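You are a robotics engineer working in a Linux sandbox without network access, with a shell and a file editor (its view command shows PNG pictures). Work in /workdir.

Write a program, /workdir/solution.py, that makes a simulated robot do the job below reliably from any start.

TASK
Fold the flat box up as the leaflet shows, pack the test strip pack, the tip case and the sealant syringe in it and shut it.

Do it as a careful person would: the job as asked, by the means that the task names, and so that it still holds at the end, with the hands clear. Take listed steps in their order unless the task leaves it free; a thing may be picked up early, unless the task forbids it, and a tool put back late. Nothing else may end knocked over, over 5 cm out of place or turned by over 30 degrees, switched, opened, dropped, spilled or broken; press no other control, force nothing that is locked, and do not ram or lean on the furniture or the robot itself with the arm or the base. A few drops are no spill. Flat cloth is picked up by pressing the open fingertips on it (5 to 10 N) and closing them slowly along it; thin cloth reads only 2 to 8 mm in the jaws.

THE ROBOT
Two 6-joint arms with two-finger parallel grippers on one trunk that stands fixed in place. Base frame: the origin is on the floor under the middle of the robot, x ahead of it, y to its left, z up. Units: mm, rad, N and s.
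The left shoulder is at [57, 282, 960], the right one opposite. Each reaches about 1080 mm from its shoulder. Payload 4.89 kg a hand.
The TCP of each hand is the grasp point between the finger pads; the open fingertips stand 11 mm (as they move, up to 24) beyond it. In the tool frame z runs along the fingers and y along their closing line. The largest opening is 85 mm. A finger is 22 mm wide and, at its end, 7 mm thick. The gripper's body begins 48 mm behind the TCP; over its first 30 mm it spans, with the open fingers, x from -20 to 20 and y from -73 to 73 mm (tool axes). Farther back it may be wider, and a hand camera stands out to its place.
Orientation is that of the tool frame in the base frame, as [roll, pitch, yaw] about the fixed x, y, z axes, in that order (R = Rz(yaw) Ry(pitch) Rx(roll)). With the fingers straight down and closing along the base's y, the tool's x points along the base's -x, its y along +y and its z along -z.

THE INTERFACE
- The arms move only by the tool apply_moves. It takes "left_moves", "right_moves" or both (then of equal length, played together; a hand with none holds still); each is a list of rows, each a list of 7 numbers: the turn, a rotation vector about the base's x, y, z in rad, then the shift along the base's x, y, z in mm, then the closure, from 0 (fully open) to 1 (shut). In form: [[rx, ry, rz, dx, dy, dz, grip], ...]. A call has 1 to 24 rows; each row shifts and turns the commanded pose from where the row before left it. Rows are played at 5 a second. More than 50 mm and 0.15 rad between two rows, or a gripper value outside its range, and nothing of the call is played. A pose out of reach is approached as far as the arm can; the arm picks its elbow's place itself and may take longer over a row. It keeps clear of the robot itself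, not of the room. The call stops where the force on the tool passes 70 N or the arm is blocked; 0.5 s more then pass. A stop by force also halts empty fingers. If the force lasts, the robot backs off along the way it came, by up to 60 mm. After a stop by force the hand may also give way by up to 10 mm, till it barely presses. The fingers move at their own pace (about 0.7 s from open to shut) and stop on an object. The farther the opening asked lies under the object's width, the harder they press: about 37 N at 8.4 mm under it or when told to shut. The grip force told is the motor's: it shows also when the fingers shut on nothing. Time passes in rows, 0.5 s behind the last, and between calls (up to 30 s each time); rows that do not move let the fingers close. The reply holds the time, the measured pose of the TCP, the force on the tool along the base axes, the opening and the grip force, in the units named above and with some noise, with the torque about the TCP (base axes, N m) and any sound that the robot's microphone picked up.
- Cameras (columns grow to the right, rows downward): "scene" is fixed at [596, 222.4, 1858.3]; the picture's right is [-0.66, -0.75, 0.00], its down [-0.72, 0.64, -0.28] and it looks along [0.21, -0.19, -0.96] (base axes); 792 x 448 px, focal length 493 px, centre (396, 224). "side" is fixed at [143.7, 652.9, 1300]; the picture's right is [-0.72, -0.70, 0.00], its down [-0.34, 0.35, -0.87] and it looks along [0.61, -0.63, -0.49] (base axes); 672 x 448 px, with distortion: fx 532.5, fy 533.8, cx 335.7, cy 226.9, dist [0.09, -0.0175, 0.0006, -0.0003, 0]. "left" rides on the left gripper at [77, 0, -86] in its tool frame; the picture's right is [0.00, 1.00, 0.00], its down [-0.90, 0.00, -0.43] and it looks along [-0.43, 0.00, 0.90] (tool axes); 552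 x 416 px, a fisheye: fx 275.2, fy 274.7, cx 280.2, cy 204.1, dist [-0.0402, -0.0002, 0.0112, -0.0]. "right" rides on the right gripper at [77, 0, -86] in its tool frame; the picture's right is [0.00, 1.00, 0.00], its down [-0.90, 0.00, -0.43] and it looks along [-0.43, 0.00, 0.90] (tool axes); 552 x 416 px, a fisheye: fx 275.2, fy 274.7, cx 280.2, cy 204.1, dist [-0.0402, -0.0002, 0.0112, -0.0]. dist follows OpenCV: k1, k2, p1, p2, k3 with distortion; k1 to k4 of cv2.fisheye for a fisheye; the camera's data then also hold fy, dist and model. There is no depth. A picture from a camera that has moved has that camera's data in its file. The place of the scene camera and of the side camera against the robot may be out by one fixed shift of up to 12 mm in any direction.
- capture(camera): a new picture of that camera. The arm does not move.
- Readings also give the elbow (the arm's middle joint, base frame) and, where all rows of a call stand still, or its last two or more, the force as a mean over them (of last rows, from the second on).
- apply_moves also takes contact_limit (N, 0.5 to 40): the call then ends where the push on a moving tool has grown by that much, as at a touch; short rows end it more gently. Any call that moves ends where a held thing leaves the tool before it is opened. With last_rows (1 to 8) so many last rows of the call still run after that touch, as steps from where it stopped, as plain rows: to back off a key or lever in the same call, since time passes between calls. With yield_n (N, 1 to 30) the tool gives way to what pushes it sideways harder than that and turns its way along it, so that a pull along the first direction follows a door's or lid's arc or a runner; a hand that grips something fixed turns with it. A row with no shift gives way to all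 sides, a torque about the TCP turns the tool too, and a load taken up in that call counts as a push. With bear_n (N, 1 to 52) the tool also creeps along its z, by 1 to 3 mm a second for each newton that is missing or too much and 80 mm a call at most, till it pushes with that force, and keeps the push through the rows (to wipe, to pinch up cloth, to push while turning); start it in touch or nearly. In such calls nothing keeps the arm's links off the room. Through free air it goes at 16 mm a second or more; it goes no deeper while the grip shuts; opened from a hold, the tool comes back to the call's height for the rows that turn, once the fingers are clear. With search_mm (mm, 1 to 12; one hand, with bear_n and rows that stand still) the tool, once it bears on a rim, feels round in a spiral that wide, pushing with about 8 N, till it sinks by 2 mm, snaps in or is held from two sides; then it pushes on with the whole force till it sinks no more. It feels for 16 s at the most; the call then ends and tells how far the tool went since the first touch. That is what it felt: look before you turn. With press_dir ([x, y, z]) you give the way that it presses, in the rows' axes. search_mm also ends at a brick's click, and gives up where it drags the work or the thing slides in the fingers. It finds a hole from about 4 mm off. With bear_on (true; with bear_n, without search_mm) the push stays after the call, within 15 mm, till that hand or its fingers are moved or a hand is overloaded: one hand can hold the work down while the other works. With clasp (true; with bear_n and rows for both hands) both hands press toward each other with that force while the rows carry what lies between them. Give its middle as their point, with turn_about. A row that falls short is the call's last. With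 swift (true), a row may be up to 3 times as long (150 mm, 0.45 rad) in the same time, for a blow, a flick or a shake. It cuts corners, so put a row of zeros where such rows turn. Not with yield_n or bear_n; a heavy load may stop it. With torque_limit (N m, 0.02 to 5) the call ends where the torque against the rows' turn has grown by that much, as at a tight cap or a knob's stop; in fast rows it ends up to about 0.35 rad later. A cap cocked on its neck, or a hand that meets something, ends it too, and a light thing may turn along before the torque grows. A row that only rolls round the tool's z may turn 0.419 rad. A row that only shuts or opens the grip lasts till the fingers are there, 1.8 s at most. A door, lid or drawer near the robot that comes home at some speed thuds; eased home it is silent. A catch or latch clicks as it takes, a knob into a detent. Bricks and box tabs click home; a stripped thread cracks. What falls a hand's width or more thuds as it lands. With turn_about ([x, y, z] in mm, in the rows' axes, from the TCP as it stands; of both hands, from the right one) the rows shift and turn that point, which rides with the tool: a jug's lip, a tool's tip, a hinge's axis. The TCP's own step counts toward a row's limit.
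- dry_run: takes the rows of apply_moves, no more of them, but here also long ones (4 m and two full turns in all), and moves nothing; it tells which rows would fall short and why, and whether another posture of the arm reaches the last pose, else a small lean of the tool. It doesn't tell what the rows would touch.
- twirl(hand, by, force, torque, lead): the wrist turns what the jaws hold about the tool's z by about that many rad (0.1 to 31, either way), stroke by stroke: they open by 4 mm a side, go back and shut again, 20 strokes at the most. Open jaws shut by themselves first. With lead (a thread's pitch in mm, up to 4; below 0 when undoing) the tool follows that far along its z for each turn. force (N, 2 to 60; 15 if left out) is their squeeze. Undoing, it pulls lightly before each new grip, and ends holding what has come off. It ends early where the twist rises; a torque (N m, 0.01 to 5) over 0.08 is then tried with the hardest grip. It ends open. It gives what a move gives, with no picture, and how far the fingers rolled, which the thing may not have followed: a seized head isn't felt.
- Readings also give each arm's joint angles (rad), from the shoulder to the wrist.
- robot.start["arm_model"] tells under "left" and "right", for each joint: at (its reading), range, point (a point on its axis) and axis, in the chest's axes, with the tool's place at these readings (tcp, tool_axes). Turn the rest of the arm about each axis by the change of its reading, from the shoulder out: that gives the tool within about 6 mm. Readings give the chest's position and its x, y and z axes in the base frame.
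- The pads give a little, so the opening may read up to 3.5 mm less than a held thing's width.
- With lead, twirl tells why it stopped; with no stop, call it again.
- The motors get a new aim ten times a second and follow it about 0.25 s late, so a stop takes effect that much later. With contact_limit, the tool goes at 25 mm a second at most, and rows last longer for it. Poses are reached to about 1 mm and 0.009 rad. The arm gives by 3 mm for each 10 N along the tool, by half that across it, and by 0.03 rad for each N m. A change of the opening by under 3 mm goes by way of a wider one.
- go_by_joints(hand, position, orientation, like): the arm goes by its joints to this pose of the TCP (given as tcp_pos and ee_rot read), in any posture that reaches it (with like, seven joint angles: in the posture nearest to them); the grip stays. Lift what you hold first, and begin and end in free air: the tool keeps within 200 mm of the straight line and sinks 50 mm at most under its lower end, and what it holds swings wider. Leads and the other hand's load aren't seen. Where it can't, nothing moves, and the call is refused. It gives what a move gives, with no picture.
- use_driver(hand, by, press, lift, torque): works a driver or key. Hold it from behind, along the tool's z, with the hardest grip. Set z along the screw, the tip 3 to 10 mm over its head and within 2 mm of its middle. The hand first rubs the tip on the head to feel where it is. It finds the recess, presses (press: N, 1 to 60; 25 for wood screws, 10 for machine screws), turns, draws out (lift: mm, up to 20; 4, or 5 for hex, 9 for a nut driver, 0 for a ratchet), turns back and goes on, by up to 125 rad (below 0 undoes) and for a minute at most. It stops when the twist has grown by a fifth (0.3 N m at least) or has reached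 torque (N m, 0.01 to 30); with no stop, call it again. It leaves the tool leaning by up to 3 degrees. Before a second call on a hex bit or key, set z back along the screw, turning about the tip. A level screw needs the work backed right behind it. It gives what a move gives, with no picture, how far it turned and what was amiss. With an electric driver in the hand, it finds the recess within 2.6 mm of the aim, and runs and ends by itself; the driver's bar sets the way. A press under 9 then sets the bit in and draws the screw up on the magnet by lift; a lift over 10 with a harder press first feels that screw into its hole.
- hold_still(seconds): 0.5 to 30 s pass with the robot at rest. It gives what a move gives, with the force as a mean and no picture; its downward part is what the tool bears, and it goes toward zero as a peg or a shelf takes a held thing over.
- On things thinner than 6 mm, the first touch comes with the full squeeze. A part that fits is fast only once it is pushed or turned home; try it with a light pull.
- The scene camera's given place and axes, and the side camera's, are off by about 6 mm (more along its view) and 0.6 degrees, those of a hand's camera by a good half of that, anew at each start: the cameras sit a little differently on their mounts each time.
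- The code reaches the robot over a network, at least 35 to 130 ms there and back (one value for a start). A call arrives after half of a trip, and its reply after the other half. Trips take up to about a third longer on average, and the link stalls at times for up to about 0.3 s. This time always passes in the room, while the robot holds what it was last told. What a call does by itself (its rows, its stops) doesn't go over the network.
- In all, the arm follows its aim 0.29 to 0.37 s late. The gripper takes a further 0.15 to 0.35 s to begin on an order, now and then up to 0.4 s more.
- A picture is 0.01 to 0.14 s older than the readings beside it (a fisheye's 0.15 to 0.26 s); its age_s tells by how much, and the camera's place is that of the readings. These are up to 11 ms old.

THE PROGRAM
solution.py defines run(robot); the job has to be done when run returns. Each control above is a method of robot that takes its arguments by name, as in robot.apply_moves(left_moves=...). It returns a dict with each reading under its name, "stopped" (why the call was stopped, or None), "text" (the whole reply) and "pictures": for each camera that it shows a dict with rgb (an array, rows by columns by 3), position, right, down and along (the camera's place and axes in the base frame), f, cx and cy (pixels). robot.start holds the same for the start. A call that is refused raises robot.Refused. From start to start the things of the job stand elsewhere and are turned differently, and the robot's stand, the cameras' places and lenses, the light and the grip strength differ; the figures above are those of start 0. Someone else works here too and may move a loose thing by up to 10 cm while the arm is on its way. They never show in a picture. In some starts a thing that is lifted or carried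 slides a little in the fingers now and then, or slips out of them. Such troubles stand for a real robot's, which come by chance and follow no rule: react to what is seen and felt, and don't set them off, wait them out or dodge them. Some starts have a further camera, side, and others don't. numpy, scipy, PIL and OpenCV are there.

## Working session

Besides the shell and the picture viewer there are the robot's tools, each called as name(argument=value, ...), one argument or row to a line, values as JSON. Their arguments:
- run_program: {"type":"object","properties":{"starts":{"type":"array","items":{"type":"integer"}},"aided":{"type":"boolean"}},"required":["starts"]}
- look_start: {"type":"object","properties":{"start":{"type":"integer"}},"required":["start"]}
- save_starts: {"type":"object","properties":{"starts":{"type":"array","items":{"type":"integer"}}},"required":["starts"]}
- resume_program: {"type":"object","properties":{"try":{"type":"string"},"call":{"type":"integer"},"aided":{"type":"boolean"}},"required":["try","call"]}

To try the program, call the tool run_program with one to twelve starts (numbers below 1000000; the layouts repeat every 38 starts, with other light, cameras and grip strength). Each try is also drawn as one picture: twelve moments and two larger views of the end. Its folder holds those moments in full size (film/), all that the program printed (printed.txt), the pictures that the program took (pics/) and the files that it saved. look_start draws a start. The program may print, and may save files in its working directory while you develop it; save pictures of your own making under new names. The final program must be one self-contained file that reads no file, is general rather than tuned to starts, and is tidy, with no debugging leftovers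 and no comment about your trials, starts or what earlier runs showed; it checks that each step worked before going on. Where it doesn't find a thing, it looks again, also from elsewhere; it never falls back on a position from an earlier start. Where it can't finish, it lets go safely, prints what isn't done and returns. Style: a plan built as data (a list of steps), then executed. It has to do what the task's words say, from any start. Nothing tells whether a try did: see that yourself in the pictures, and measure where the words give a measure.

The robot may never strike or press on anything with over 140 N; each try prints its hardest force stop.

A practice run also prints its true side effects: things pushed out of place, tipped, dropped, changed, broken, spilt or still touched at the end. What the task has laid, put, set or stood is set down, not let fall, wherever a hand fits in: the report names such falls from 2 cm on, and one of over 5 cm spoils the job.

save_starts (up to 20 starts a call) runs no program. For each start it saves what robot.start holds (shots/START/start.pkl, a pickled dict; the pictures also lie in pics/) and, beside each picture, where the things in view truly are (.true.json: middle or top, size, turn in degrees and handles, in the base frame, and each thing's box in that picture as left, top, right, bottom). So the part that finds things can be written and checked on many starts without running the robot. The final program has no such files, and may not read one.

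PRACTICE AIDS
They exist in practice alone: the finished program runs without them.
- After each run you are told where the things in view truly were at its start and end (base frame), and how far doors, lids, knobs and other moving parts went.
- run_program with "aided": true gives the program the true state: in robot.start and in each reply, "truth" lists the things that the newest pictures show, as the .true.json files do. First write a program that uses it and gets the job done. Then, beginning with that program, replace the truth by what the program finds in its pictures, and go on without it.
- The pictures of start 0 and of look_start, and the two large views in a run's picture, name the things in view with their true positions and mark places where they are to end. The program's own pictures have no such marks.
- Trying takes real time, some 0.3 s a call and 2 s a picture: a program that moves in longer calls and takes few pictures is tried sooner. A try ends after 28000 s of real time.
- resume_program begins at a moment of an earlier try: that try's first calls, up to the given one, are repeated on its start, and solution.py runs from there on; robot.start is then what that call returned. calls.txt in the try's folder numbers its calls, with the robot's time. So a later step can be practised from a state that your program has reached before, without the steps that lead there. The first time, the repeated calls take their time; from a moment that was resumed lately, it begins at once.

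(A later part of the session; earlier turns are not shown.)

```bash
cd /workdir && cat src/00_head.py src/10_motion.py src/15_box.py
```

```text
import re
from typing import NamedTuple

import cv2
import numpy as np
from scipy.spatial.transform import Rotation

TABLE = 740.0
OPEN = 85.0
REACH = 912.0
UP = np.array([0.0, 0.0, 1.0])


class Trouble(Exception):
    """A step did not go as it should."""


def sin(degrees):
    return np.sin(np.radians(degrees))


def cos(degrees):
    return np.cos(np.radians(degrees))


def turn(axis, degrees):
    return Rotation.from_euler(axis, degrees, degrees=True).as_matrix()


def tool(yaw=0.0, lean_x=0.0, lean_y=0.0):
    """Fingers down, closing along y at yaw 0; the wrist leans toward +x and +y by the given angles."""
    return turn("y", lean_x) @ turn("x", -lean_y) @ turn("z", yaw) @ np.diag([-1.0, 1.0, -1.0])


def tip_beyond_tcp(width):
    """The fingers swing on links, so their ends stand farther out the more they are shut."""
    return 24.0 - 0.935 * (56.94 - np.sqrt(57.15 ** 2 - (width / 2 - 4.9) ** 2))


class Frame:
    """A frame on the table; with mirror -1 its y axis is reversed."""

    def __init__(self, x=0.0, y=0.0, yaw=0.0, mirror=1):
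        self.x, self.y, self.yaw, self.mirror = x, y, yaw, mirror
        self.origin = np.array([x, y, TABLE])
        self.axes = turn("z", yaw) @ np.diag([1.0, mirror, 1.0])

    def world(self, points):
        return np.asarray(points, float) @ self.axes.T + self.origin

    def local(self, points):
        return (np.asarray(points, float) - self.origin) @ self.axes

    def world_rot(self, rot):
        return self.axes @ rot @ np.diag([1.0, self.mirror, 1.0])


ROOM = Frame()


class Hand:
    """One arm, steered by the point midway between the ends of its fingers."""

    def __init__(self, rig, name):
        self.rig, self.name = rig, name
        self.side = 1 if name == "left" else -1
        self.width, self.carrying = OPEN, False
        self.resync()

    def read(self, key):
        return np.array(self.rig.reply[f"{self.name}_{key}"], float)

    def measured_rot(self):
        return Rotation.from_euler("xyz", self.read("ee_rot")).as_matrix()

    def measured_tip(self):
        return self.read("tcp_pos") + self.measured_rot()[:, 2] * tip_beyond_tcp(self.width)

    def resync(self):
        self.tip, self.rot = self.measured_tip(), self.measured_rot()

    def force(self, frame=ROOM):
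        return self.read("ft_force") @ frame.axes

    def stretch(self, points):
        """How far out the arm has to reach for these points of the table."""
        return np.linalg.norm(np.asarray(points)[..., :2] - (60.0, 420.0 * self.side), axis=-1)

    def still(self, count):
        return [[0.0] * 6 + [1.0 - self.width / OPEN]] * count

    def send(self, rows, **options):
        self.rig.reply = self.rig.robot.apply_moves(**{f"{self.name}_moves": rows}, **options)
        self.rig.clicks += self.rig.reply["text"].count("click")
        return self.rig.reply["stopped"]

    def wait(self, rows=3):
        self.send(self.still(rows))

    def rows_to(self, tip, rot, width, step):
        """Rows that carry the commanded pose straight to the given one."""
        swing = Rotation.from_matrix(rot @ self.rot.T).as_rotvec()
        count = int(max(1, np.ceil(np.linalg.norm(tip - self.tip) / step),
                        np.ceil(np.linalg.norm(swing) / min(0.12, step / 80))))
        rows = []
        before = self.tip - self.rot[:, 2] * tip_beyond_tcp(self.width)
        for part in np.arange(1, count + 1) / count:
            opening = self.width + part * (width - self.width)
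            along = Rotation.from_rotvec(swing * part).apply(self.rot[:, 2])
            tcp = self.tip + part * (tip - self.tip) - along * tip_beyond_tcp(opening)
            rows.append([float(v) for v in (*swing / count, *tcp - before, np.clip(1 - opening / OPEN, 0, 1))])
            before = tcp
        self.tip, self.rot, self.width = tip, rot, float(width)
        return rows

    def move(self, frame, points, rot=None, width=None, step=30.0, settle=2, **options):
        """Go through the points; rot and width are one value or one for each point.

        Returns whether a contact_limit ended the move; any other stop is Trouble.
        """
        points = np.reshape(points, (-1, 3))
        rots = [self.rot] if rot is None else [frame.world_rot(r) for r in np.reshape(rot, (-1, 3, 3))]
        rots = np.broadcast_to(rots, (len(points), 3, 3))
        widths = np.broadcast_to(self.width if width is None else width, len(points))
        goals = list(zip(frame.world(points), rots, widths))
        for _ in range(5):
            rows, owners = [], []
            for number, (point, to_rot, to_width) in enumerate(goals):
                rows += self.rows_to(point, to_rot.copy(), to_width, step)
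                owners += [number] * (len(rows) - len(owners))
            stopped, row = self.play(rows + self.still(settle), **options)
            if not stopped:
                return False
            if "contact_limit" in options and "as much as was asked" in stopped:
                return True
            if "left the tool" not in stopped or self.carrying:
                break
            goals = goals[owners[min(row, len(owners) - 1)]:]
        raise Trouble(f"the {self.name} arm {stopped}")

    def play(self, rows, **options):
        """Send any number of rows; returns why and in which row they were stopped."""
        for first in range(0, len(rows), 24):
            chunk = rows[first:first + 24]
            stopped = self.send(chunk, **options)
            if stopped:
                told = re.search(r"row (\d+)", stopped)
                row = min(int(told.group(1)), len(chunk)) - 1 if told else len(chunk) - 1
                self.width = OPEN * (1 - chunk[row][6])
                self.wait()
                self.resync()
                return stopped, first + row
        return None, len(rows)

    def true_up(self):
        """In free air: take out what the arm is off from where it should be."""
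        for _ in range(2):
            shift = self.tip - self.measured_tip()
            swing = Rotation.from_matrix(self.rot @ self.measured_rot().T).as_rotvec()
            if np.linalg.norm(shift) < 0.9 and np.linalg.norm(swing) < 0.012:
                break
            self.send([[*map(float, swing), *map(float, shift), 1.0 - self.width / OPEN]] + self.still(2))

    def grip(self, width):
        """Set the opening while the wrist stands still; returns the opening that results."""
        self.tip = self.tip + self.rot[:, 2] * (tip_beyond_tcp(width) - tip_beyond_tcp(self.width))
        self.width = float(width)
        self.wait(4)
        return float(self.read("grip_width"))

    def hop(self, frame, point, rot=None, width=None, via=(), height=100.0, exact=True):
        """Up, across and gently down to a point."""
        x, y, z = frame.local(self.tip)
        height = max(height, point[2])
        if z < height - 1:
            self.move(frame, (x, y, height), settle=0)
        rot = tool() if rot is None else rot
        if self.rot[0, 0] + frame.world_rot(rot)[0, 0] > -0.5 and self.rot[1, 0] * frame.world_rot(rot)[1, 0] < 0:
            self.move(ROOM, ROOM.local(self.tip), tool(), settle=0)
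        self.move(frame, [(*p[:2], height) for p in (*via, point)], rot, width, step=40)
        if point[2] < height and self.move(frame, point, step=25, contact_limit=12):
            raise Trouble(f"something is in the way of the {self.name} hand")
        if exact:
            self.true_up()

    def press(self, force):
        """Bear down on what lies under the fingers and keep the push."""
        push = {"bear_n": force, "bear_on": True, "press_dir": [0, 0, -1]}
        self.send(self.still(6), **push)
        for _ in range(2):
            drift = self.force() * [1, 1, 0]
            if np.linalg.norm(drift) < 2.5:
                break
            self.send([[0.0, 0.0, 0.0, *map(float, drift / 3), 1 - self.width / OPEN]] + self.still(4), **push)
        self.tip = self.measured_tip()

    def lift_off(self, shift=(0, 0, 30)):
        self.move(ROOM, ROOM.local(self.tip) + shift, step=5, settle=3)
        self.tip = self.measured_tip()


class Rig:
    def __init__(self, robot):
        self.robot, self.reply, self.clicks = robot, robot.start, 0
        self.left, self.right = self.hands = Hand(self, "left"), Hand(self, "right")

    def move_both(self, frames, points):
        """Keep each hand on its point of a frame that moves on from row to row."""
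        rows = {f"{hand.name}_moves": [hand.rows_to(frame.world(point), frame.world_rot(tool()), hand.width, 50)[0]
                                       for frame in frames] + hand.still(3) for hand, point in points.items()}
        for first in range(0, len(rows["left_moves"]), 24):
            self.reply = self.robot.apply_moves(**{key: part[first:first + 24] for key, part in rows.items()})
            if self.reply["stopped"]:
                raise Trouble(f"the arms {self.reply['stopped']}")


SIDE_X, EAR_Y, WALL_Y, WING_X, FLAP_Y = 96.5, 88.2, 91.5, 92.0, 315.6
WALL_HEIGHT, LID_LENGTH = 51.0, 173.1
SIGNS = {"near": -1, "far": 1}


class Panel:
    """A panel of the flat box. In the box's frame x leads away from the robot and y toward the lid."""

    def __init__(self, parent, crease, outward, outline):
        self.parent = parent
        self.crease, self.outward = np.array([*crease, 0.0]), np.array([*outward, 0.0])
        corners = np.array([(*corner, 1.5) for corner in outline])
        self.length = float(((corners - self.crease) @ self.outward).max())
        self.rim = np.vstack([np.linspace(a, b, 1 + int(np.linalg.norm(b - a) / 5), endpoint=False)
                              for a, b in zip(corners, np.roll(corners, -1, axis=0))])

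    def tip(self, out, height, aside=0.0):
        """Where the shut fingertip is when its leading edge is at (out, height) from the crease."""
        return self.crease + self.outward * (out + 7.0) + UP * height + [0.0, aside, 0.0]


def cut_blank():
    def both(half):
        return half + [(-x, y) for x, y in reversed(half)]

    panels = {
        "floor": Panel(None, (0, 0), (0, 1), both([(96.5, -91.5), (96.5, 91.5)])),
        "front wall": Panel("floor", (0, -91.5), (0, -1), both([(97.5, -91.5), (97.5, -142.6)])),
        "wall top": Panel("front wall", (0, -142.6), (0, -1), both([(95, -142.6), (95, -149.5)])),
        "inner wall": Panel("wall top", (0, -149.5), (0, -1), both(
            [(94, -149.5), (91, -199.5), (70, -199.5), (69, -202.5), (38, -202.5), (37, -199.5)])),
        "back wall": Panel("floor", (0, 91.5), (0, 1), both([(97.5, 91.5), (97.5, 142.5)])),
        "lid": Panel("back wall", (0, 142.5), (0, 1), both([(92, 142.5), (92, 315.6)])),
        "flap": Panel("lid", (0, 315.6), (0, 1), both([(86.5, 315.6), (75, 358.5)])),
    }
    for side, sign in SIGNS.items():
        def put(name, parent, crease, outward, outline):
            panels[f"{side} {name}"] = Panel(parent, *(np.multiply(part, (sign, 1)) for part in (crease, outward, outline)))

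        ear = [(99.7, 88.2), (145.7, 88.2), (145.7, 128)]
        put("side", "floor", (96.5, -20), (1, 0), [(96.5, -88.2), (147.7, -88.2), (147.7, 88.2), (96.5, 88.2)])
        put("back ear", f"{side} side", (126, 88.2), (0, 1), ear + [(136, 146.5), (99.7, 146.5)])
        put("front ear", f"{side} side", (118, -88.2), (0, -1), np.multiply(ear + [(136, 148.2), (99.7, 148.2)], (1, -1)))
        put("wing", "lid", (92, 240), (1, 0), [(92, 149), (112, 156), (127, 173), (135, 196), (135, 292), (92, 308)])
    return panels


PANELS = cut_blank()


def folded(angles):
    """The rim and the face's normal of each panel, with the creases folded up by the given angles."""
    placed, shape = {None: (np.eye(3), np.zeros(3))}, {}
    for name, panel in PANELS.items():
        rot, shift = placed[panel.parent]
        pivot = panel.crease + UP * 1.5
        bend = cv2.Rodrigues(np.cross(panel.outward, UP) * np.radians(angles.get(name, 0.0)))[0]
        rot, shift = placed[name] = rot @ bend, shift + rot @ (pivot - bend @ pivot)
        shape[name] = panel.rim @ rot.T + shift, rot[:, 2]
    return shape


def crease_point(angle, along, outside=0.0):
    """(outward, height) of a point on a panel that is folded up by angle, seen from its crease."""
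    return np.array([along * cos(angle) + outside * sin(angle), 1.5 + along * sin(angle) - outside * cos(angle)])


def lid_point(wall, lid, along, outside=1.5):
    """(y, z) of a point of the lid, with the back wall and the lid folded up by these angles."""
    return crease_point(wall, WALL_HEIGHT) + crease_point(wall + lid, along, outside) + [WALL_Y, -1.5]
```

```bash
cd /workdir && cat src/30_job.py src/50_plan.py
```

```text
INSET = 118.0
TRAY = {"front wall": 90, "wall top": 86, "inner wall": 94, "near side": 89, "far side": 89}


class Bench:
    """The robot at the table, with what it has seen of the box and the things."""

    def __init__(self, robot):
        self.rig = Rig(robot)
        self.cameras = {name: Camera() for name in ("left", "right", "scene")}
        self.edge = self.box = self.site = self.front = self.rear = None
        self.angles = dict.fromkeys(PANELS, 0.0)
        self.places, self.packed = {}, []

    def view(self, camera):
        return View(self.rig.robot.capture(camera=camera)["pictures"][camera], self.cameras[camera])

    def look(self, hand, frame, point, rot=None):
        hand.hop(frame, point, rot, OPEN, exact=False)
        return self.view(hand.name)

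    def park(self, hand):
        point = (self.edge + 150 if self.edge else 680, 430 * hand.side, 240)
        if np.linalg.norm(ROOM.world(point) - hand.tip) > 10:
            hand.hop(ROOM, point, width=OPEN, exact=False)

    def overview(self):
        for hand in self.rig.hands:
            self.park(hand)
        return [self.view(hand.name) for hand in self.rig.hands]

    def let_go(self):
        """Put down what is carried, open the hands and take them away."""
        for hand in self.rig.hands:
            hand.wait()
            hand.resync()
            if hand.carrying and hand.read("grip_width") > 10:
                hand.move(ROOM, ROOM.local(hand.tip) * [1, 1, 0], contact_limit=4)
            hand.carrying = False
            if hand.read("finger_force") > 8 and 1.5 < hand.read("grip_width") < OPEN - 25:
                hand.grip(float(hand.read("grip_width")) + 25)
            hand.lift_off()
        for hand in self.rig.hands:
            self.park(hand)

    def measure(self, views, creases=()):
        """Take the box's pose and the angles of these creases from the views; search for it if it was moved."""
        guess = self.box
        for _ in range(3):
            angles = dict(self.angles)
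            for crease in creases:
                angles[crease] = search_angle(views, guess, angles, crease)
            box, angles, share = fit_box(views, guess, angles, creases)
            if share > 0.6:
                self.box, self.angles = box, angles
                return
            guess = search_box(views, guess, self.angles, self.box.yaw + np.arange(-48, 49, 4))
        raise Trouble("the box does not look as it should")

    def inspect(self, hand, y, creases=()):
        """Look down on the box from two sides."""
        toward = 1 if hand is self.front else -1
        self.measure([self.look(hand, self.box, (0, y + 45 * toward, 200), tool(90 * toward)),
                      self.look(hand, self.box, (40, y, 200))], creases)

    def hold(self, hand, y, force):
        """Hold the flat box down with both fingertips."""
        hand.hop(self.box, (0, y, 9), width=OPEN)
        hand.move(self.box, (0, y, 2.5), step=3)
        hand.press(force)

    def hand_for(self, place):
        return self.rig.left if place.y > self.box.world((0, 60, 0))[1] else self.rig.right

    def search(self, thing, views=()):
        """Find a thing in the given views, or else by looking from one place after another."""
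        def all_views():
            yield views or self.overview()
            for hand in self.rig.hands:
                for y, yaw in ((560, 0), (300, 60), (30, -60)):
                    yield [self.look(hand, ROOM, (self.edge + 220, y * hand.side, 240), tool(yaw * hand.side))]
                self.park(hand)
            yield [self.view("scene")]

        for batch in all_views():
            sightings = [sighting for sighting in (thing.spot(view, self.edge) for view in batch) if sighting]
            if sightings:
                self.places[thing] = min(sightings, key=lambda sighting: sighting[0])[1]
                return
        raise Trouble(f"the {thing.name} is not to be seen")


def survey(bench):
    """Find the table's edge, the flat box and the things, and learn from the box how the hand cameras sit."""
    rig, wide = bench.rig, bench.overview()
    bench.edge = find_table_edge(wide)
    box = search_box(wide + [bench.view("scene")], Frame(bench.edge + 200, 0), {}, range(0, 360, 5))
    mirror = 1 if cos(box.yaw) > 0 else -1
    box = fit_box(wide, Frame(box.x, box.y, (box.yaw + 90) % 180 - 90, mirror), {})[0]
    close = []
    for hand in rig.hands:
        middle = Frame(min(box.x, 760), np.clip(box.world((0, 70, 0))[1], -100, 100), 0, hand.side)
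        close += [bench.look(hand, middle, point, tool(yaw)) for point, yaw in
                  (((0, 70, 140), -80), ((0, -10, 140), 70), ((30, 40, 240), 0))]
        bench.park(hand)
    bench.box, _, share = fit_box(close, box, {}, mounts=[bench.cameras[hand.name].mount for hand in rig.hands],
                                  reaches=(18, 12, 7, 4, 3, 3))
    if share < 0.7:
        raise Trouble("the flat box is not clearly seen")
    bench.front, bench.rear = (rig.right, rig.left) if mirror > 0 else (rig.left, rig.right)
    bench.edge = find_table_edge(wide + close)
    for thing in THINGS:
        bench.search(thing, wide)


def between(first, last, part):
    return Frame(*(a + part * (b - a) for a, b in ((first.x, last.x), (first.y, last.y), (first.yaw, last.yaw))), last.mirror)


def room_round(box, site):
    """A plan of how far each place is outside the room that the box needs on its way to the site and there."""
    def distance(frames):
        taken = paint(GRID.shape[:2], [to_cells(frame.world(panel.rim)) for frame in frames for panel in PANELS.values()])
        return cv2.distanceTransform((taken == 0).astype(np.uint8), cv2.DIST_L2, 5) * CELL

    return np.minimum(distance([between(box, site, part) for part in np.linspace(0, 1, 9)]) - 10, distance([site]) - 38)


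def choose_site(bench):
    """Near the table's edge, where both arms reach their panels and the fewest things are in the way."""
    def cost(site):
        stretch = max(bench.front.stretch(site.world([(161, -20, 0), (0, 150, 0)])).max(),
                      bench.rear.stretch(site.world([(126, 50, 0), (170, 150, 0)])).max())
        room = room_round(bench.box, site)
        in_way = sum(sample(room, to_cells(thing.footprint(place))).min() < 0 for thing, place in bench.places.items())
        return 100 * max(0, stretch - REACH) + 300 * in_way + abs(site.y - bench.box.y)

    mirror = bench.box.mirror
    return min((Frame(bench.edge + INSET, y * mirror, 0, mirror) for y in range(-150, -10, 10)), key=cost)


def free_spot(bench, thing, room):
    """The nearest bare piece of table, on the thing's side, that is clear of the box and of the other things."""
    place, hand = bench.places[thing], bench.hand_for(bench.places[thing])
    view = bench.look(hand, ROOM, (bench.edge + 200, 430 * hand.side, 280))
    pixels = view.from_above(0.0)
    bare = ((np.abs(sample(view.warm, pixels)) < 0.13) & (np.abs(sample(view.green, pixels)) < 0.1)
            & (sample(view.light, pixels) < 0.45) & (sample(view.free, pixels) > 0.99) & (GRID[..., 0] > bench.edge + 25))
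    bare = cv2.medianBlur(bare.astype(np.uint8), 3)
    for other, at in sorted(bench.places.items(), key=lambda entry: entry[0] is not thing):
        outline = cv2.convexHull(to_cells(other.footprint(at)).astype(np.int32))
        cv2.fillConvexPoly(bare, outline, int(other is thing))
        cv2.polylines(bare, [outline], True, int(other is thing), 9 if other is thing else 1)
    clear = np.minimum(cv2.distanceTransform(bare, cv2.DIST_L2, 5) * CELL - 35, room - 15)
    spots = [Frame(bench.edge + x, y * hand.side) for x in range(100, 340, 15) for y in range(200, 660, 15)]
    return min((spot for spot in spots if hand.stretch(spot.origin) < REACH), key=lambda spot: (
        np.linalg.norm(spot.origin - place.origin) - 30 * min(0, sample(clear, to_cells(thing.footprint(spot))).min())))


def make_room(bench):
    """Set aside what lies in the way and slide the flat box to where both hands can work on it."""
    bench.site = choose_site(bench)
    room = room_round(bench.box, bench.site)
    for thing in THINGS:
        if sample(room, to_cells(thing.footprint(bench.places[thing]))).min() < 0:
            spot = free_spot(bench, thing, room)
            hand = pick_up(bench, thing)
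            set_down(hand, spot, 0.0, height=40)
            bench.places[thing] = spot
            bench.park(hand)
    slide_to_site(bench)


def slide_to_site(bench):
    """Each hand presses its open fingertips on one end of the flat box, and both draw it along."""
    ends = {bench.front: (0, -40, -3), bench.rear: (0, 205, -3)}
    for _ in range(5):
        bench.measure([bench.look(bench.front, bench.box, (10, 20, 200))])
        if np.abs(bench.site.local(bench.box.origin) / (5, 10, 1)).max() < 1 and abs(bench.box.yaw) < 1.2:
            return
        for hand, end in ends.items():
            hand.hop(bench.box, end + UP * 12, width=OPEN)
            hand.move(bench.box, end, step=3)
        count = max(np.linalg.norm(bench.site.world(end) - bench.box.world(end)) for end in ends.values()) / 5
        frames = [between(bench.box, bench.site, part) for part in np.linspace(0, 1, 3 + int(count))]
        bench.rig.move_both(frames, ends)
        for hand in ends:
            hand.lift_off()
        bench.box = bench.site
        bench.park(bench.rear)
    raise Trouble("the flat box does not slide into place")


def pick_up(bench, thing):
    """Look at a thing from close above until it lies under the hand, then grasp it. Returns the hand."""
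    for _ in range(6):
        place = bench.places[thing]
        place = Frame(place.x, place.y, (place.yaw + 90) % 180 - 90)
        hand = bench.hand_for(place)
        bench.park(bench.rig.right if hand is bench.rig.left else bench.rig.left)
        rot = place.axes.T @ tool(place.yaw, -max(0.0, hand.stretch(place.origin) - REACH) / 5)
        hand.hop(place, (0, 0, 90), rot, OPEN, height=max(90, ROOM.local(hand.tip)[2]))
        sighting = thing.spot(bench.view(hand.name), bench.edge)
        if not sighting:
            bench.search(thing)
            continue
        seen = bench.places[thing] = sighting[1]
        if np.linalg.norm(seen.origin - place.origin) < 5 and abs(sin(seen.yaw - place.yaw)) < 0.08:
            break
    else:
        raise Trouble(f"the {thing.name} is not where it was seen")
    hand.move(place, (0, 0, 60), width=thing.width + 20)
    if hand.move(place, (0, 0, 5), contact_limit=6) and place.local(hand.tip)[2] > 11:
        raise Trouble(f"the fingers do not get down beside the {thing.name}")
    hand.move(place, (0, 0, 5.5), width=thing.width)
    if not 10 < hand.grip(0.0) < thing.width + 5:
        raise Trouble(f"the {thing.name} is not between the fingers")
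    hand.carrying = True
    return hand


def set_down(hand, place, floor, height, via=()):
    """Carry what the hand holds to a place, lower it until it touches and let go."""
    held = float(hand.read("grip_width"))
    short = tip_beyond_tcp(0.0) - tip_beyond_tcp(held)
    hand.hop(place, (0, 0, height), via=[place.local(point) for point in via], height=height)
    if abs(hand.read("grip_width") - held) > 5:
        raise Trouble("a thing slipped out of the fingers")
    hand.move(place, (0, 0, floor + 2 - short), contact_limit=4)
    hand.carrying = False
    hand.grip(held + 12)
    hand.move(ROOM, ROOM.local(hand.tip) + UP * 70, step=15, settle=0)


def pack(bench, thing, x, y):
    """Lay a thing into the box; one from beyond the lid goes round the lid's far side."""
    hand = pick_up(bench, thing)
    start = bench.box.local(hand.tip)[1]
    via = bench.box.world([(170, start, 0), (170, 150, 0)]) if start > 150 else ()
    set_down(hand, Frame(*bench.box.world((x, y, 0))[:2], bench.box.yaw), 3.0, 110 if len(via) else 72, via)
    view = bench.look(hand, bench.box, (30, 0, 200))
    bench.measure([view], ["back wall"])
    bench.search(thing, [view])
    if np.abs(bench.box.local(thing.footprint(bench.places[thing])) / (95, 88, 1)).max() > 1:
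        raise Trouble(f"the {thing.name} does not lie in the box")


BACK_EARS = [Fold(f"{side} back ear", 157, 89, 82, 8, (126 * sign, 200)) for side, sign in SIGNS.items()]
FRONT_EARS = [Fold(f"{side} front ear", 157, 89, 82, 8, (118 * sign, -170)) for side, sign in SIGNS.items()]
SIDES = [Fold(f"{side} side", 97, 51, 42, 12, (140 * sign, -140)) for side, sign in SIGNS.items()]
WINGS = [Fold(f"{side} wing", 165, 90, 85, 11, (140 * sign, 330), 38, 12) for side, sign in SIGNS.items()]
FLAP = [Fold("flap", 92, 55, 42, 12, (0, 375))]

PLAN = [
    ("find the flat box and the things", survey),
    ("make room for folding", make_room),
    ("fold up the back ears", fold_up, "rear", -60, 35, 0, BACK_EARS),
    ("fold up the front ears", fold_up, "front", 70, 35, 0, FRONT_EARS),
    ("fold up the sides", fold_up, "front", 70, 35, 0, SIDES),
    ("lift the front wall", loosen_front),
    ("roll the front wall over into its slots", roll_front),
    ("fold up the lid's wings and flap", fold_up, "rear", 150, 45, 250, WINGS + FLAP),
    ("fold up the back wall", raise_back),
    ("pack the test strip pack", pack, STRIPS, -26, 52),
    ("pack the tip case", pack, CASE, 46, 1),
    ("pack the sealant syringe", pack, SYRINGE, -15, -44),
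    ("shut the lid", shut),
]
TRIES = 3


def attempt(bench, title, action, *arguments):
    """Carry out one step of the plan, letting go and starting it anew where it fails."""
    for _ in range(TRIES):
        try:
            action(bench, *arguments)
            return True
        except (Trouble, bench.rig.robot.Refused) as trouble:
            print(f"{title}: {trouble}")
            bench.let_go()
    return False


def run(robot):
    bench = Bench(robot)
    for number, step in enumerate(PLAN):
        if not attempt(bench, *step):
            print("Not done:", "; ".join(title for title, *_ in PLAN[number:]))
            return
    print("The box is folded, packed and shut.")
```

```bash
cd /workdir && cat src/40_fold.py
```

```text
class Fold(NamedTuple):
    """How a panel is folded: pushed up to swing degrees, it springs back to rest; under least it is folded again."""
    name: str
    swing: float
    rest: float
    least: float
    force: float
    via: tuple
    aside: float = 0.0
    lap: float = 14.0


FRONT = Panel(None, (0, -WALL_Y), (0, -1), [(0, -199.5)])
BACK = Panel(None, (0, WALL_Y), (0, 1), [(0, FLAP_Y + 1)])


def push_edge(hand, box, panel, force):
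    """Slide the fingertip over the table against a flat panel's edge; returns how far from the crease it aims."""
    reach = panel.length - force / 2.5
    hand.move(box, [panel.tip(panel.length + 5, -2), panel.tip(panel.length - 3, -2), panel.tip(reach, -0.8)], step=3, settle=3)
    for _ in range(3):
        missing = force - hand.force(box) @ panel.outward
        if missing < 1.0:
            break
        reach -= min(3.0, missing / 2)
        hand.move(box, panel.tip(reach, -0.8), step=2, settle=3)
    return reach


def lift_edge(panel, reach, top):
    """The fingertip's way up with a panel's edge that clings to it: slow at first, for it holds by friction."""
    angles = np.cumsum(np.linspace(0.8, 8.0, 60)) * np.degrees(1 / panel.length)
    return [panel.tip((reach - min(1.0, a / 8)) * cos(a), (panel.length - 2) * sin(a) - 1) for a in angles[angles < top + 2]]


def loosen(hand, box, panel, force):
    """Lift a flat panel so far that it stays ajar."""
    for attempt in range(3):
        hand.move(box, lift_edge(panel, push_edge(hand, box, panel, force + 1.5 * attempt), 40), step=10, settle=8)
        lifted = hand.force(box) @ panel.outward > 1.5
        hand.move(box, [panel.tip(panel.length + 4, height) for height in (panel.length * sin(40) - 6, 4)], step=10, settle=0)
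        if lifted:
            return


def fold(hand, box, how, now, toward):
    """Push one panel round its crease and keep it there until the crease has set."""
    panel = PANELS[how.name]
    rot = tool(90 * toward * abs(panel.outward[0]))
    hand.hop(box, panel.tip(panel.length + 6, 9), rot, 0, [how.via])
    if now < 12:
        loosen(hand, box, panel, how.force)
    swing = how.swing + (8 if now > how.least - 12 else 0)
    arc = [crease_point(a, panel.length, 1.5) - [0, how.lap] for a in np.arange(15, 91, 7.5)]
    arc += [crease_point(a, panel.length - how.lap, 1.5) for a in np.linspace(90, swing, 2 + int(swing - 90) // 10)[1:]]
    arc = [panel.tip(out, max(height, 0.5), how.aside) for out, height in arc]
    hand.move(box, [panel.tip(panel.length + 4, 4, how.aside)] + arc, step=9, settle=20)
    hand.move(box, arc[-3:3:-2] + [panel.tip(panel.length + 2, panel.length * 0.55, how.aside)], step=20, settle=0)
    hand.hop(box, (*how.via, 100), rot, exact=False)


def fold_up(bench, worker, hold_y, hold_force, look_y, folds):
    """One hand holds the box down while the other folds panels, until all of them stand as they should."""
    hand, holder, toward = (bench.front, bench.rear, 1) if worker == "front" else (bench.rear, bench.front, -1)
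    for _ in range(4):
        due = [how for how in folds if bench.angles[how.name] < how.least]
        if not due:
            return
        bench.park(hand)
        bench.hold(holder, hold_y, hold_force)
        bench.measure([bench.look(hand, bench.box, (40, hold_y - 230 * toward, 200))])
        for how in due:
            fold(hand, bench.box, how, bench.angles[how.name], toward)
            bench.angles[how.name] = how.rest
        holder.lift_off()
        bench.park(holder)
        bench.inspect(hand, look_y, [how.name for how in folds])
    raise Trouble("a panel does not stay up")


def under_edge(panel, angle, lean, lap, reach=None):
    """Tip and turn of a finger that leans outward under a panel's edge and reaches by lap beyond it."""
    out, height = crease_point(angle, reach or panel.length, 1.5)
    lap = min(lap, (height - 14 * sin(lean) - 1) / cos(lean))
    tip = panel.tip(out + 7 * (cos(lean) - 1) - lap * sin(lean), height - 7 * sin(lean) - lap * cos(lean))
    return tip, tool(lean_y=lean * panel.outward[1])


def heave(hand, box, panel, lap):
    """Raise a long panel that stands ajar to upright; returns the way that the hand took."""
    way = [under_edge(panel, a, np.interp(a, (30, 75), (20, 0)), np.interp(a, (35, 75), (26, lap))) for a in range(9, 91, 3)]
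    hand.hop(box, way[0][0] + panel.outward * panel.length * 0.16, way[0][1], 0, height=panel.length)
    hand.move(box, *zip(*way), step=8, settle=0)
    return way


def loosen_front(bench):
    """Lift the front wall so far that it stays ajar."""
    hand = bench.front
    for attempt in range(4):
        bench.park(hand)
        bench.hold(bench.rear, 70, 35)
        bench.measure([bench.look(hand, bench.box, (40, -160, 200))])
        hand.hop(bench.box, FRONT.tip(FRONT.length + 6, 9), width=0)
        reach = push_edge(hand, bench.box, FRONT, 10 + attempt)
        hand.move(bench.box, lift_edge(FRONT, reach, 9), step=10, settle=0)
        way = [under_edge(FRONT, a, np.interp(a, (10, 22), (0, 35)), np.interp(a, (18, 36), (1.5, 16)),
                          np.interp(a, (18, 30), (reach - 1, FRONT.length))) for a in range(12, 52, 2)]
        hand.move(bench.box, *zip(*way), step=5, settle=15)
        hand.move(bench.box, FRONT.tip(FRONT.length + 20, 60), step=10, settle=0)
        bench.rear.lift_off()
        bench.park(bench.rear)
        bench.angles["front wall"] = 24
        bench.inspect(hand, 0, ["front wall"])
        if bench.angles["front wall"] > 12:
            return
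    raise Trouble("the front wall does not come off the table")


def pinch(hand, box, panel, aside, height, rot):
    """Draw a half-raised panel upright with one finger and shut the other on it."""
    def point(out):
        return panel.tip(out - 7, height, aside)

    hand.hop(box, point(19), rot, 56.0)
    hand.move(box, point(-14.5), step=6, settle=0)
    hand.move(box, [point(out) for out in np.linspace(-14.5, 0, 8)], width=np.linspace(56, 10, 8), settle=1)
    hand.move(box, point(0), width=0, settle=4)
    if hand.read("grip_width") < 1.2:
        raise Trouble("a panel is not between the fingers")


def pin_sides(bench):
    """The front hand holds the near side upright; the rear hand draws up the far one and bears on both back ears."""
    def tip(angle):
        along, inward, finger = (41.8, 53.9, 42.5) if angle < 62 else (45.1, 47.7, 49.5)
        out, height = crease_point(angle, along, -inward)
        return np.array([SIDE_X + out - finger, EAR_Y, height - 2.0])

    box, rest = bench.box, bench.angles["far side"]
    pinch(bench.front, box, PANELS["near side"], -30, 24, tool(90))
    bench.rear.hop(box, tip(rest) + UP * 12, tool(-90), OPEN, via=[(40, 250)])
    for angle in np.linspace(rest, 90, 5):
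        bench.rear.move(box, tip(angle), step=3)
    bench.rear.press(9)
    if not 38 < box.local(bench.rear.tip)[2] < 53:
        raise Trouble("the rear hand does not rest on the back ears")
    bench.front.move(ROOM, ROOM.local(bench.front.tip), width=30, settle=3)


def roll_front(bench):
    """With the sides held upright: raise the front wall, roll it over the ears and press its tabs into the slots."""
    def tip(roof, width):
        top = min(90.0, 0.72 * (roof - 90))
        along, corner = (36.0, 7.0) if roof <= 180 else (29.0, 0.0)
        out, height = crease_point(91, 51.1) + crease_point(91 + top, 6.9) + crease_point(roof, along, 1.5) - [0, 3.0]
        return np.array([0.0, -WALL_Y - out - corner - width / 2, height])

    pin_sides(bench)
    hand, box, clicks = bench.front, bench.box, bench.rig.clicks
    hand.hop(box, (-100, -150, 108), tool(45), exact=False)
    heave(hand, box, FRONT, 16)
    hand.move(box, [tip(roof, 0) for roof in range(105, 166, 15)], step=5)
    for width in (12, 24, 36, 48):
        hand.move(box, tip(165, width), width=width, step=3, settle=1)
    hand.move(box, [tip(roof, 48) for roof in (180, 190, 200, 210)], step=4)
    hand.move(box, (0, -84.5, 15), step=3)
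    for inner, width in ((-61, 36), (-66, 28), (-73, 20)):
        hand.move(box, (0, inner - width / 2, 14), width=width, step=2)
    for _ in range(4):
        for _ in range(3):
            for lean in (-4, -8, -4, 0):
                hand.move(box, (0, -87, 14), tool(lean_y=lean), 0, step=3, settle=5)
            if hand.read("grip_width") < 11:
                break
        hand.move(box, (0, -87, 15), width=30, settle=4)
        hand.hop(box, (0, -87, 64), width=0, height=75)
        hand.move(box, (0, -87, 55), step=2)
        hand.press(20)
        hand.lift_off()
        if bench.rig.clicks >= clicks + 2:
            break
        hand.hop(box, (0, -85, 15), width=36, height=80)
    bench.rear.lift_off()
    bench.park(bench.rear)
    bench.angles.update(TRAY)
    bench.inspect(hand, 0, ["near side", "far side", "front wall"])
    if bench.rig.clicks < clicks + 2 or min(bench.angles[name] for name in TRAY) < 80:
        raise Trouble("the tabs are not in their slots")


def raise_back(bench):
    """Lift the lid off the table by its flap, then push the back wall upright until its crease has set."""
    def grasp(angle):
        slant = 4 + 0.72 * angle
        return (0.0, *lid_point(angle, 0, LID_LENGTH + 1, 0) + 16 * np.array([-sin(slant), cos(slant)])), tool(lean_y=-slant)

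    hand, box = bench.rear, bench.box
    bench.park(hand)
    bench.front.hop(box, (0, -50, 9), tool(90), 0)
    bench.front.move(box, (0, -50, 2.5), step=3)
    bench.front.press(25)
    if bench.angles["back wall"] < 9:
        pinch(hand, box, PANELS["flap"], 0, 18, tool(lean_y=-4))
        hand.move(box, *zip(*map(grasp, range(0, 63, 2))), step=10, settle=18)
        hand.move(box, *zip(*map(grasp, (50, 40, 30))), step=15)
        hand.move(box, grasp(30)[0], width=60.0, settle=3)
        hand.move(ROOM, ROOM.local(hand.tip - hand.rot[:, 2] * 50), step=15, settle=0)
    way = heave(hand, box, BACK, 26)
    hand.move(box, lid_tip(12, 146), step=8, settle=5)
    hand.move(box, *zip(*way[::-3]), step=20, settle=0)
    hand.move(box, way[0][0] + [0, 36, 30], settle=0)
    bench.park(hand)
    bench.front.lift_off()
    bench.angles["back wall"] = 30
    bench.inspect(bench.front, 0, ["back wall"])
    if bench.angles["back wall"] < 18:
        raise Trouble("the back wall has not come up")


def lid_tip(lid, along):
    y, z = lid_point(90, lid, along)
    return np.array([0.0, y + 7.0, z])


def astride(gap, width=OPEN, behind=0.0):
    """Tip and turn of a hand with one finger behind the back wall and the other on the lid, which is gap degrees ajar."""
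    heel = np.array([WALL_Y + 0.5 + behind, 30.0])
    toe = min((lid_point(90, 90 - gap, along) for along in np.arange(40, 110, 0.25)),
              key=lambda point: abs(np.linalg.norm(heel - point) - OPEN - 7))
    line = (heel - toe) / np.linalg.norm(heel - toe)
    return (0.0, *toe + line * (7 + width / 2)), tool(lean_y=np.degrees(np.arcsin(-line[1])))


def shut(bench):
    """The rear hand brings the lid down with its wings inside; the front hand tucks in the flap and presses the lid home."""
    def nail(y, z):
        return np.array([0.0, y - 11 * cos(30), z - 11 * sin(30)])

    def on_flap(droop):
        return nail(*lid_point(90, 66, LID_LENGTH, 0) + crease_point(180 + droop, 30, 1.5) - [0, 1.5])

    front, rear = bench.front, bench.rear
    bench.park(rear)
    bench.inspect(front, 0, ["back wall"])
    box = bench.box
    front.hop(box, (0, -95, 68), tool(90, 0, -30), 0)
    front.move(box, (0, -95, 54), step=3)
    front.press(15)
    heave(rear, box, BACK, 26)
    for lid, along in ((15, 146), (30, 146), (42, 130), (52, 100)):
        rear.move(box, lid_tip(lid, along), tool(lean_y=10), step=8)
    for width in (0, 20, 40, 60, OPEN):
        rear.move(box, *astride(32, width, 10), width=width, step=5, settle=1)
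    rear.move(box, *astride(32), step=3)
    front.send([[0, 0, 0, *map(float, box.axes @ (0, -4, 4)), 1.0]] * 3 + front.still(2))
    front.tip = front.measured_tip()
    front.move(box, [(0, -150, 70), (0, -160, 140)], step=12)
    front.true_up()
    rear.move(box, *astride(22), step=4)
    front.move(box, [on_flap(droop) for droop in (-30, 0, 20, 35, 50, 65)] + [nail(-75, 90)], step=4)
    for gap, y, z in ((19, -75, 81), (15, -75, 72), (11, -77, 66)):
        front.move(box, nail(y, z), step=4, settle=0)
        rear.move(box, *astride(gap), step=4, settle=0)
    front.move(box, [nail(-105, 68), nail(-105, 115), nail(-45, 115)], step=12, settle=0)
    front.move(box, nail(-45, 64), step=4, settle=20)
    rear.move(box, [box.local(rear.tip) + shift for shift in ((0, 8, 5), (0, 40, 110))], step=6)
    front.move(box, nail(-45, 100), step=6)
    bench.park(front)
    bench.angles.update({"back wall": 88, "lid": 92, "flap": 86})
    bench.measure([bench.look(rear, box, (40, 0, 200)), bench.look(rear, box, (0, 110, 120), tool(-90, 0, 45))], ["lid"])
    bench.park(rear)
    if bench.angles["lid"] < 88:
        raise Trouble("the lid is not shut")
```

```bash
cd /workdir && cat src/20_vision.py
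```

```text
CELL = 2.5
CORNER = np.array([330.0, -850.0])
GRID = np.stack(np.mgrid[0:360, 0:660], axis=-1) * CELL + CORNER
OWN_GRIPPER = np.array([(0, 416), (60, 292), (110, 292), (145, 240), (200, 232), (205, 290), (190, 335), (210, 355), (350, 355),
                        (370, 335), (355, 290), (360, 232), (415, 240), (450, 292), (500, 292), (560, 416)])


def sample(layer, pixels):
    """A picture's values at these (column, row) places; 0 outside it."""
    grid = np.asarray(pixels, np.float32).reshape(len(pixels), -1, 2)
    return cv2.remap(layer, grid, None, cv2.INTER_LINEAR).reshape(np.shape(pixels)[:-1])


def to_cells(points):
    return ((np.asarray(points)[..., :2] - CORNER) / CELL)[..., ::-1]


def paint(size, polygons):
    canvas = np.zeros(size, np.uint8)
    for polygon in polygons:
        cv2.fillPoly(canvas, [np.round(np.clip(polygon, -2000, 2000) * 8).astype(np.int32)], 1, shift=3)
    return canvas.astype(np.float32)


class Camera:
    """What is learnt about a camera: how it sits on its mount (mm, degrees) and how it shows the table's grey."""

    def __init__(self):
        self.mount, self.grey = np.zeros(6), None


class View:
    """A picture, with its colours taken relative to the table's grey."""

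    def __init__(self, picture, camera):
        self.picture, self.mount = picture, camera.mount
        self.fisheye = picture.get("model") == "fisheye"
        red, green, blue = np.log(cv2.GaussianBlur(picture["rgb"].astype(np.float32), (0, 0), 0.7) + 4).transpose(2, 0, 1)
        self.warm, self.green, self.light = red - blue, green - (red + blue) / 2, (red + green + blue) / 3
        self.free = np.ones_like(red)
        if self.fisheye:
            rows, columns = np.indices(red.shape)
            self.free = (1 - paint(red.shape, [OWN_GRIPPER])) * (np.hypot(columns - picture["cx"], rows - picture["cy"]) < 290)
        layers = self.warm, self.green, self.light
        if camera.grey is None:
            pixels = self.from_above(0.0)[110:290:4, 90:570:4]
            plain = (sample(self.free, pixels) > 0.99) & (np.abs(sample(self.warm, pixels)) < 0.3)
            camera.grey = [np.median(sample(layer, pixels)[plain]) if plain.any() else 0.0 for layer in layers]
        for layer, grey in zip(layers, camera.grey):
            layer -= grey

    def place(self):
        axes = np.array([self.picture[key] for key in ("right", "down", "along")], float)
        return self.picture["position"] + self.mount[:3] @ axes, cv2.Rodrigues(np.radians(self.mount[3:]))[0] @ axes

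    def project(self, points):
        position, axes = self.place()
        x, y, z = np.moveaxis((points - position) @ axes.T, -1, 0)
        off = np.maximum(np.hypot(x, y), 1e-9)
        radius = np.arctan2(off, z) if self.fisheye else np.minimum(off / np.maximum(z, 1.0), 1.5)
        terms = list(self.picture.get("dist", ()))[:4 if self.fisheye else 2]
        scale = radius * np.polyval([*reversed(terms), 1.0], radius ** 2) / off
        f, cx, cy = (self.picture[key] for key in ("f", "cx", "cy"))
        return np.stack([x * scale * f + cx, y * scale * self.picture.get("fy", f) + cy], axis=-1)

    def from_above(self, height):
        """For each cell of the plan of the table, where the picture shows it at this height."""
        return self.project(np.dstack([GRID, np.full(GRID.shape[:2], TABLE + height)]))

    def card(self):
        """1 where the picture shows card, -1 where it shows something else and 0 where it does not tell."""
        return np.clip((self.warm - 0.33) / 0.12, -1, 1) * self.free


def find_table_edge(views):
    """How far ahead the table begins: where the floor's colour gives way to the table's in all views."""
    votes = 0.0
    for view in views:
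        pixels = view.from_above(0.0)[:160, 120:540]
        other = np.clip(np.abs(sample(view.warm, pixels)) / 0.2, 0, 1) + np.clip(np.abs(sample(view.light, pixels)), 0, 0.5)
        seen = sample(view.free, pixels) > 0.99
        votes = votes + np.sqrt(np.maximum(((other[:-4] - other[4:]) * (seen[:-4] & seen[4:])).sum(axis=1), 0))
    return CORNER[0] + CELL * (np.argmax(np.convolve(votes, np.ones(3), "same")) + 2.8)


def search_box(views, guess, angles, yaws):
    """The pose, anywhere on the table, at which the box's shadow best covers the card in the views."""
    maps = [sample(view.card(), view.from_above(0.0)[::2, ::2]) for view in views]
    shape, best = folded(angles), (-np.inf, guess)
    for yaw in yaws:
        frame, score = Frame(guess.x, guess.y, yaw, guess.mirror), 0.0
        for view, card in zip(views, maps):
            eye = view.place()[0]
            rays = [frame.world(rim) - eye for rim, _ in shape.values()]
            shadows = [eye + ray * (eye[2] - TABLE) / np.maximum(-ray[:, 2:], 20.0) for ray in rays]
            shadow = paint((181, 181), [(to_cells(part) - to_cells(frame.origin)) / 2 + 90 for part in shadows])
            score = score + cv2.filter2D(card, -1, shadow, borderType=cv2.BORDER_CONSTANT)
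        if score.max() > best[0]:
            best = score.max(), Frame(*GRID[::2, ::2].reshape(-1, 2)[score.argmax()], yaw, guess.mirror)
    return best[1]


def search_angle(views, frame, angles, crease):
    """The angle of one crease at which the box best covers the card in the views."""
    cards = [view.card() for view in views]

    def cover(angle):
        rims = [frame.world(rim) for rim, _ in folded({**angles, crease: angle}).values()]
        covered = sum((card * paint(card.shape, map(view.project, rims))).sum() for view, card in zip(views, cards))
        return covered - 3 * abs(angle - angles[crease])

    return float(max(np.arange(0, 121, 6), key=cover))


def rim_points(frame, angles):
    """Points all along the panels' rims, and for each the step from the board's middle to its face."""
    shape = folded(angles).values()
    return (frame.world(np.vstack([(rim + np.roll(rim, -1, axis=0)) / 2 for rim, _ in shape])),
            np.vstack([np.tile(1.5 * normal, (len(rim), 1)) for rim, normal in shape]) @ frame.axes.T)


class Outline:
    """The points of the box's rims that border on the background in a view, and the card's edge near each."""

    def __init__(self, view, frame, angles, reach):
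        self.view = view
        rims = [view.project(frame.world(rim)) for rim, _ in folded(angles).values()]
        covered = paint(view.warm.shape, rims)
        along = np.vstack([np.roll(rim, -1, axis=0) - rim for rim in rims])
        pixels = np.vstack(rims) + along / 2
        normals = along[:, ::-1] * [1, -1] / np.maximum(np.linalg.norm(along, axis=1, keepdims=True), 1e-6)
        normals *= np.where(sample(covered, pixels + 2 * normals) > 0.5, -1, 1)[:, None]
        steps = np.arange(-reach - 2, reach + 2.1, 0.5)
        lines = pixels[:, None] + steps[:, None] * normals[:, None]
        outer = sample(covered, lines)[:, (steps >= 1.5) & (steps <= 5)].max(axis=1) < 0.5
        self.expected = outer & (sample(view.free, lines).min(axis=1) > 0.99)
        warm = np.clip(sample(view.warm, lines), 0.0, 0.6)
        drop = np.maximum(warm[:, :-8] - warm[:, 8:], 0) * (warm[:, :-8] > 0.36)
        peak = np.argmax(drop * (1 - 0.4 * np.abs(steps[4:-4]) / reach), axis=1)
        weights = np.maximum(-np.diff(warm), 0) ** 2 * (np.abs(np.arange(len(steps) - 1) - peak[:, None] - 3.5) < 6)
        edge = (weights @ (steps[:-1] + 0.25)) / np.maximum(weights.sum(axis=1), 1e-9)
        self.found = self.expected & (drop.max(axis=1) > 0.13)
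        self.normals, self.edges = normals[self.found], (pixels + edge[:, None] * normals)[self.found]

    def misfit(self, points, to_face):
        """How many pixels each rim point lies outside the edge that was found for it."""
        points, to_face = points[self.found], to_face[self.found]
        return ((self.view.project(np.stack([points + to_face, points - to_face])) - self.edges) * self.normals).sum(axis=2).max(axis=0)


def fit_box(views, frame, angles, creases=(), mounts=(), reaches=(14, 7, 4, 3)):
    """Fit the box's pose, the angles of some creases and some cameras' mounts to the card's edges.

    Returns the pose, the angles and the share of the outline that agrees with the pictures.
    """
    first = np.array([frame.x, frame.y, frame.yaw, *(angles[name] for name in creases), *np.ravel(mounts)])
    usual = np.concatenate([first[:3 + len(creases)], np.zeros(6 * len(mounts))])
    spread = np.array([15, 15, 5] + [10] * len(creases) + [1, 1, 1, 0.1, 0.1, 0.1] * len(mounts))

    def unpack(values):
        for mount, part in zip(mounts, values[3 + len(creases):].reshape(-1, 6)):
            mount[:] = part
        return Frame(*values[:3], frame.mirror), {**angles, **dict(zip(creases, values[3:]))}

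    def misfits(values):
        rims = rim_points(*unpack(values))
        return np.concatenate([outline.misfit(*rims) for outline in outlines])

    values = first
    for reach in reaches:
        outlines = [Outline(view, *unpack(values), reach) for view in views]
        errors = misfits(values)
        slopes = np.array([(misfits(values + nudge) - errors) / 0.01 for nudge in 0.01 * np.eye(len(values))])
        change = np.zeros(len(values))
        for _ in range(6):
            weighted = slopes / (1 + ((errors + change @ slopes) / (reach / 4)) ** 2)
            change = np.linalg.solve(weighted @ slopes.T + np.diag(spread ** -2.0), (usual - values) / spread ** 2 - weighted @ errors)
        values = values + change
    agreeing = (np.abs(misfits(values)) < 2.0).sum()
    return *unpack(values), agreeing / max(30, sum(outline.expected.sum() for outline in outlines))


class Thing:
    """One of the things to pack: its size, and the size of the patch of colour that it is known by."""

    def __init__(self, name, length, width, patch, colours):
        self.name, self.length, self.width, self.patch, self.colours = name, length, width, patch, colours

    def spot(self, view, edge):
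        """(doubt, pose) for the patch in the view that is most like this thing, or None."""
        pixels = view.from_above(11.0)
        usable = (sample(view.free, pixels) > 0.99) & (GRID[..., 0] > edge - 40)
        sightings = []
        for colour in self.colours(view):
            mask = (sample(colour.astype(np.float32), pixels) > 0.5) & usable
            mask = cv2.morphologyEx(mask.astype(np.uint8), cv2.MORPH_CLOSE, np.ones((3, 3), np.uint8))
            for contour in cv2.findContours(mask, cv2.RETR_EXTERNAL, cv2.CHAIN_APPROX_NONE)[0]:
                points = (contour[:, 0, ::-1] * CELL + CORNER).astype(np.float32)
                middle, size, yaw = cv2.minAreaRect(points)
                ratios = (np.sort(size)[::-1] + CELL / 2) / self.patch
                if 0.75 < ratios[0] < 1.6 and 0.4 < ratios[1] < 2.0:
                    pose = self.settle(view, Frame(*middle, yaw + (0 if size[0] > size[1] else 90)))
                    unfilled = 1 - cv2.contourArea(cv2.convexHull(points)) / np.prod(size)
                    away = np.linalg.norm(view.place()[0][:2] - middle) / 1000
                    sightings += [(np.abs(np.log(ratios)).sum() + unfilled + away, pose)] if pose else []
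        return min(sightings, key=lambda sighting: sighting[0], default=None)

    def settle(self, view, patch):
        return patch

    def footprint(self, pose):
        return pose.world([(x * self.length / 2, y * 22.0, 0) for x in np.linspace(-1, 1, 9) for y in (-1, 1)])


class Syringe(Thing):
    def settle(self, view, patch):
        """A label is the syringe's if the barrel is dark at both its ends and the orange cap lies beyond one."""
        def level(layer, first, last, share):
            points = [(x, y, 11) for x in np.linspace(first, last, 7) for y in (-6, -3, 0, 3, 6)]
            return np.percentile(sample(layer, view.project(patch.world(points))), share)

        contrast = level(view.light, -25, 25, 80) - max(level(view.light, s * 36, s * 44, 30) for s in (-1, 1))
        orange, end = max((level(view.warm, s * 52, s * 62, 85), s) for s in (-1, 1))
        if contrast > 0.6 and orange > 0.75:
            return Frame(*patch.world((end * 4, 0, 0))[:2], patch.yaw)
        return None


STRIPS = Thing("test strip pack", 110, 45, (110, 45), lambda view: [view.warm < -0.35, view.warm < -0.2])
CASE = Thing("tip case", 70, 44, (70, 44), lambda view: [view.green > 0.27])
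SYRINGE = Syringe("sealant syringe", 112, 20, (62, 20),
                  lambda view: [(view.light > level) & (np.abs(view.warm) < 0.3) for level in (0.1, 0.3, 0.5)])
THINGS = (STRIPS, CASE, SYRINGE)
```

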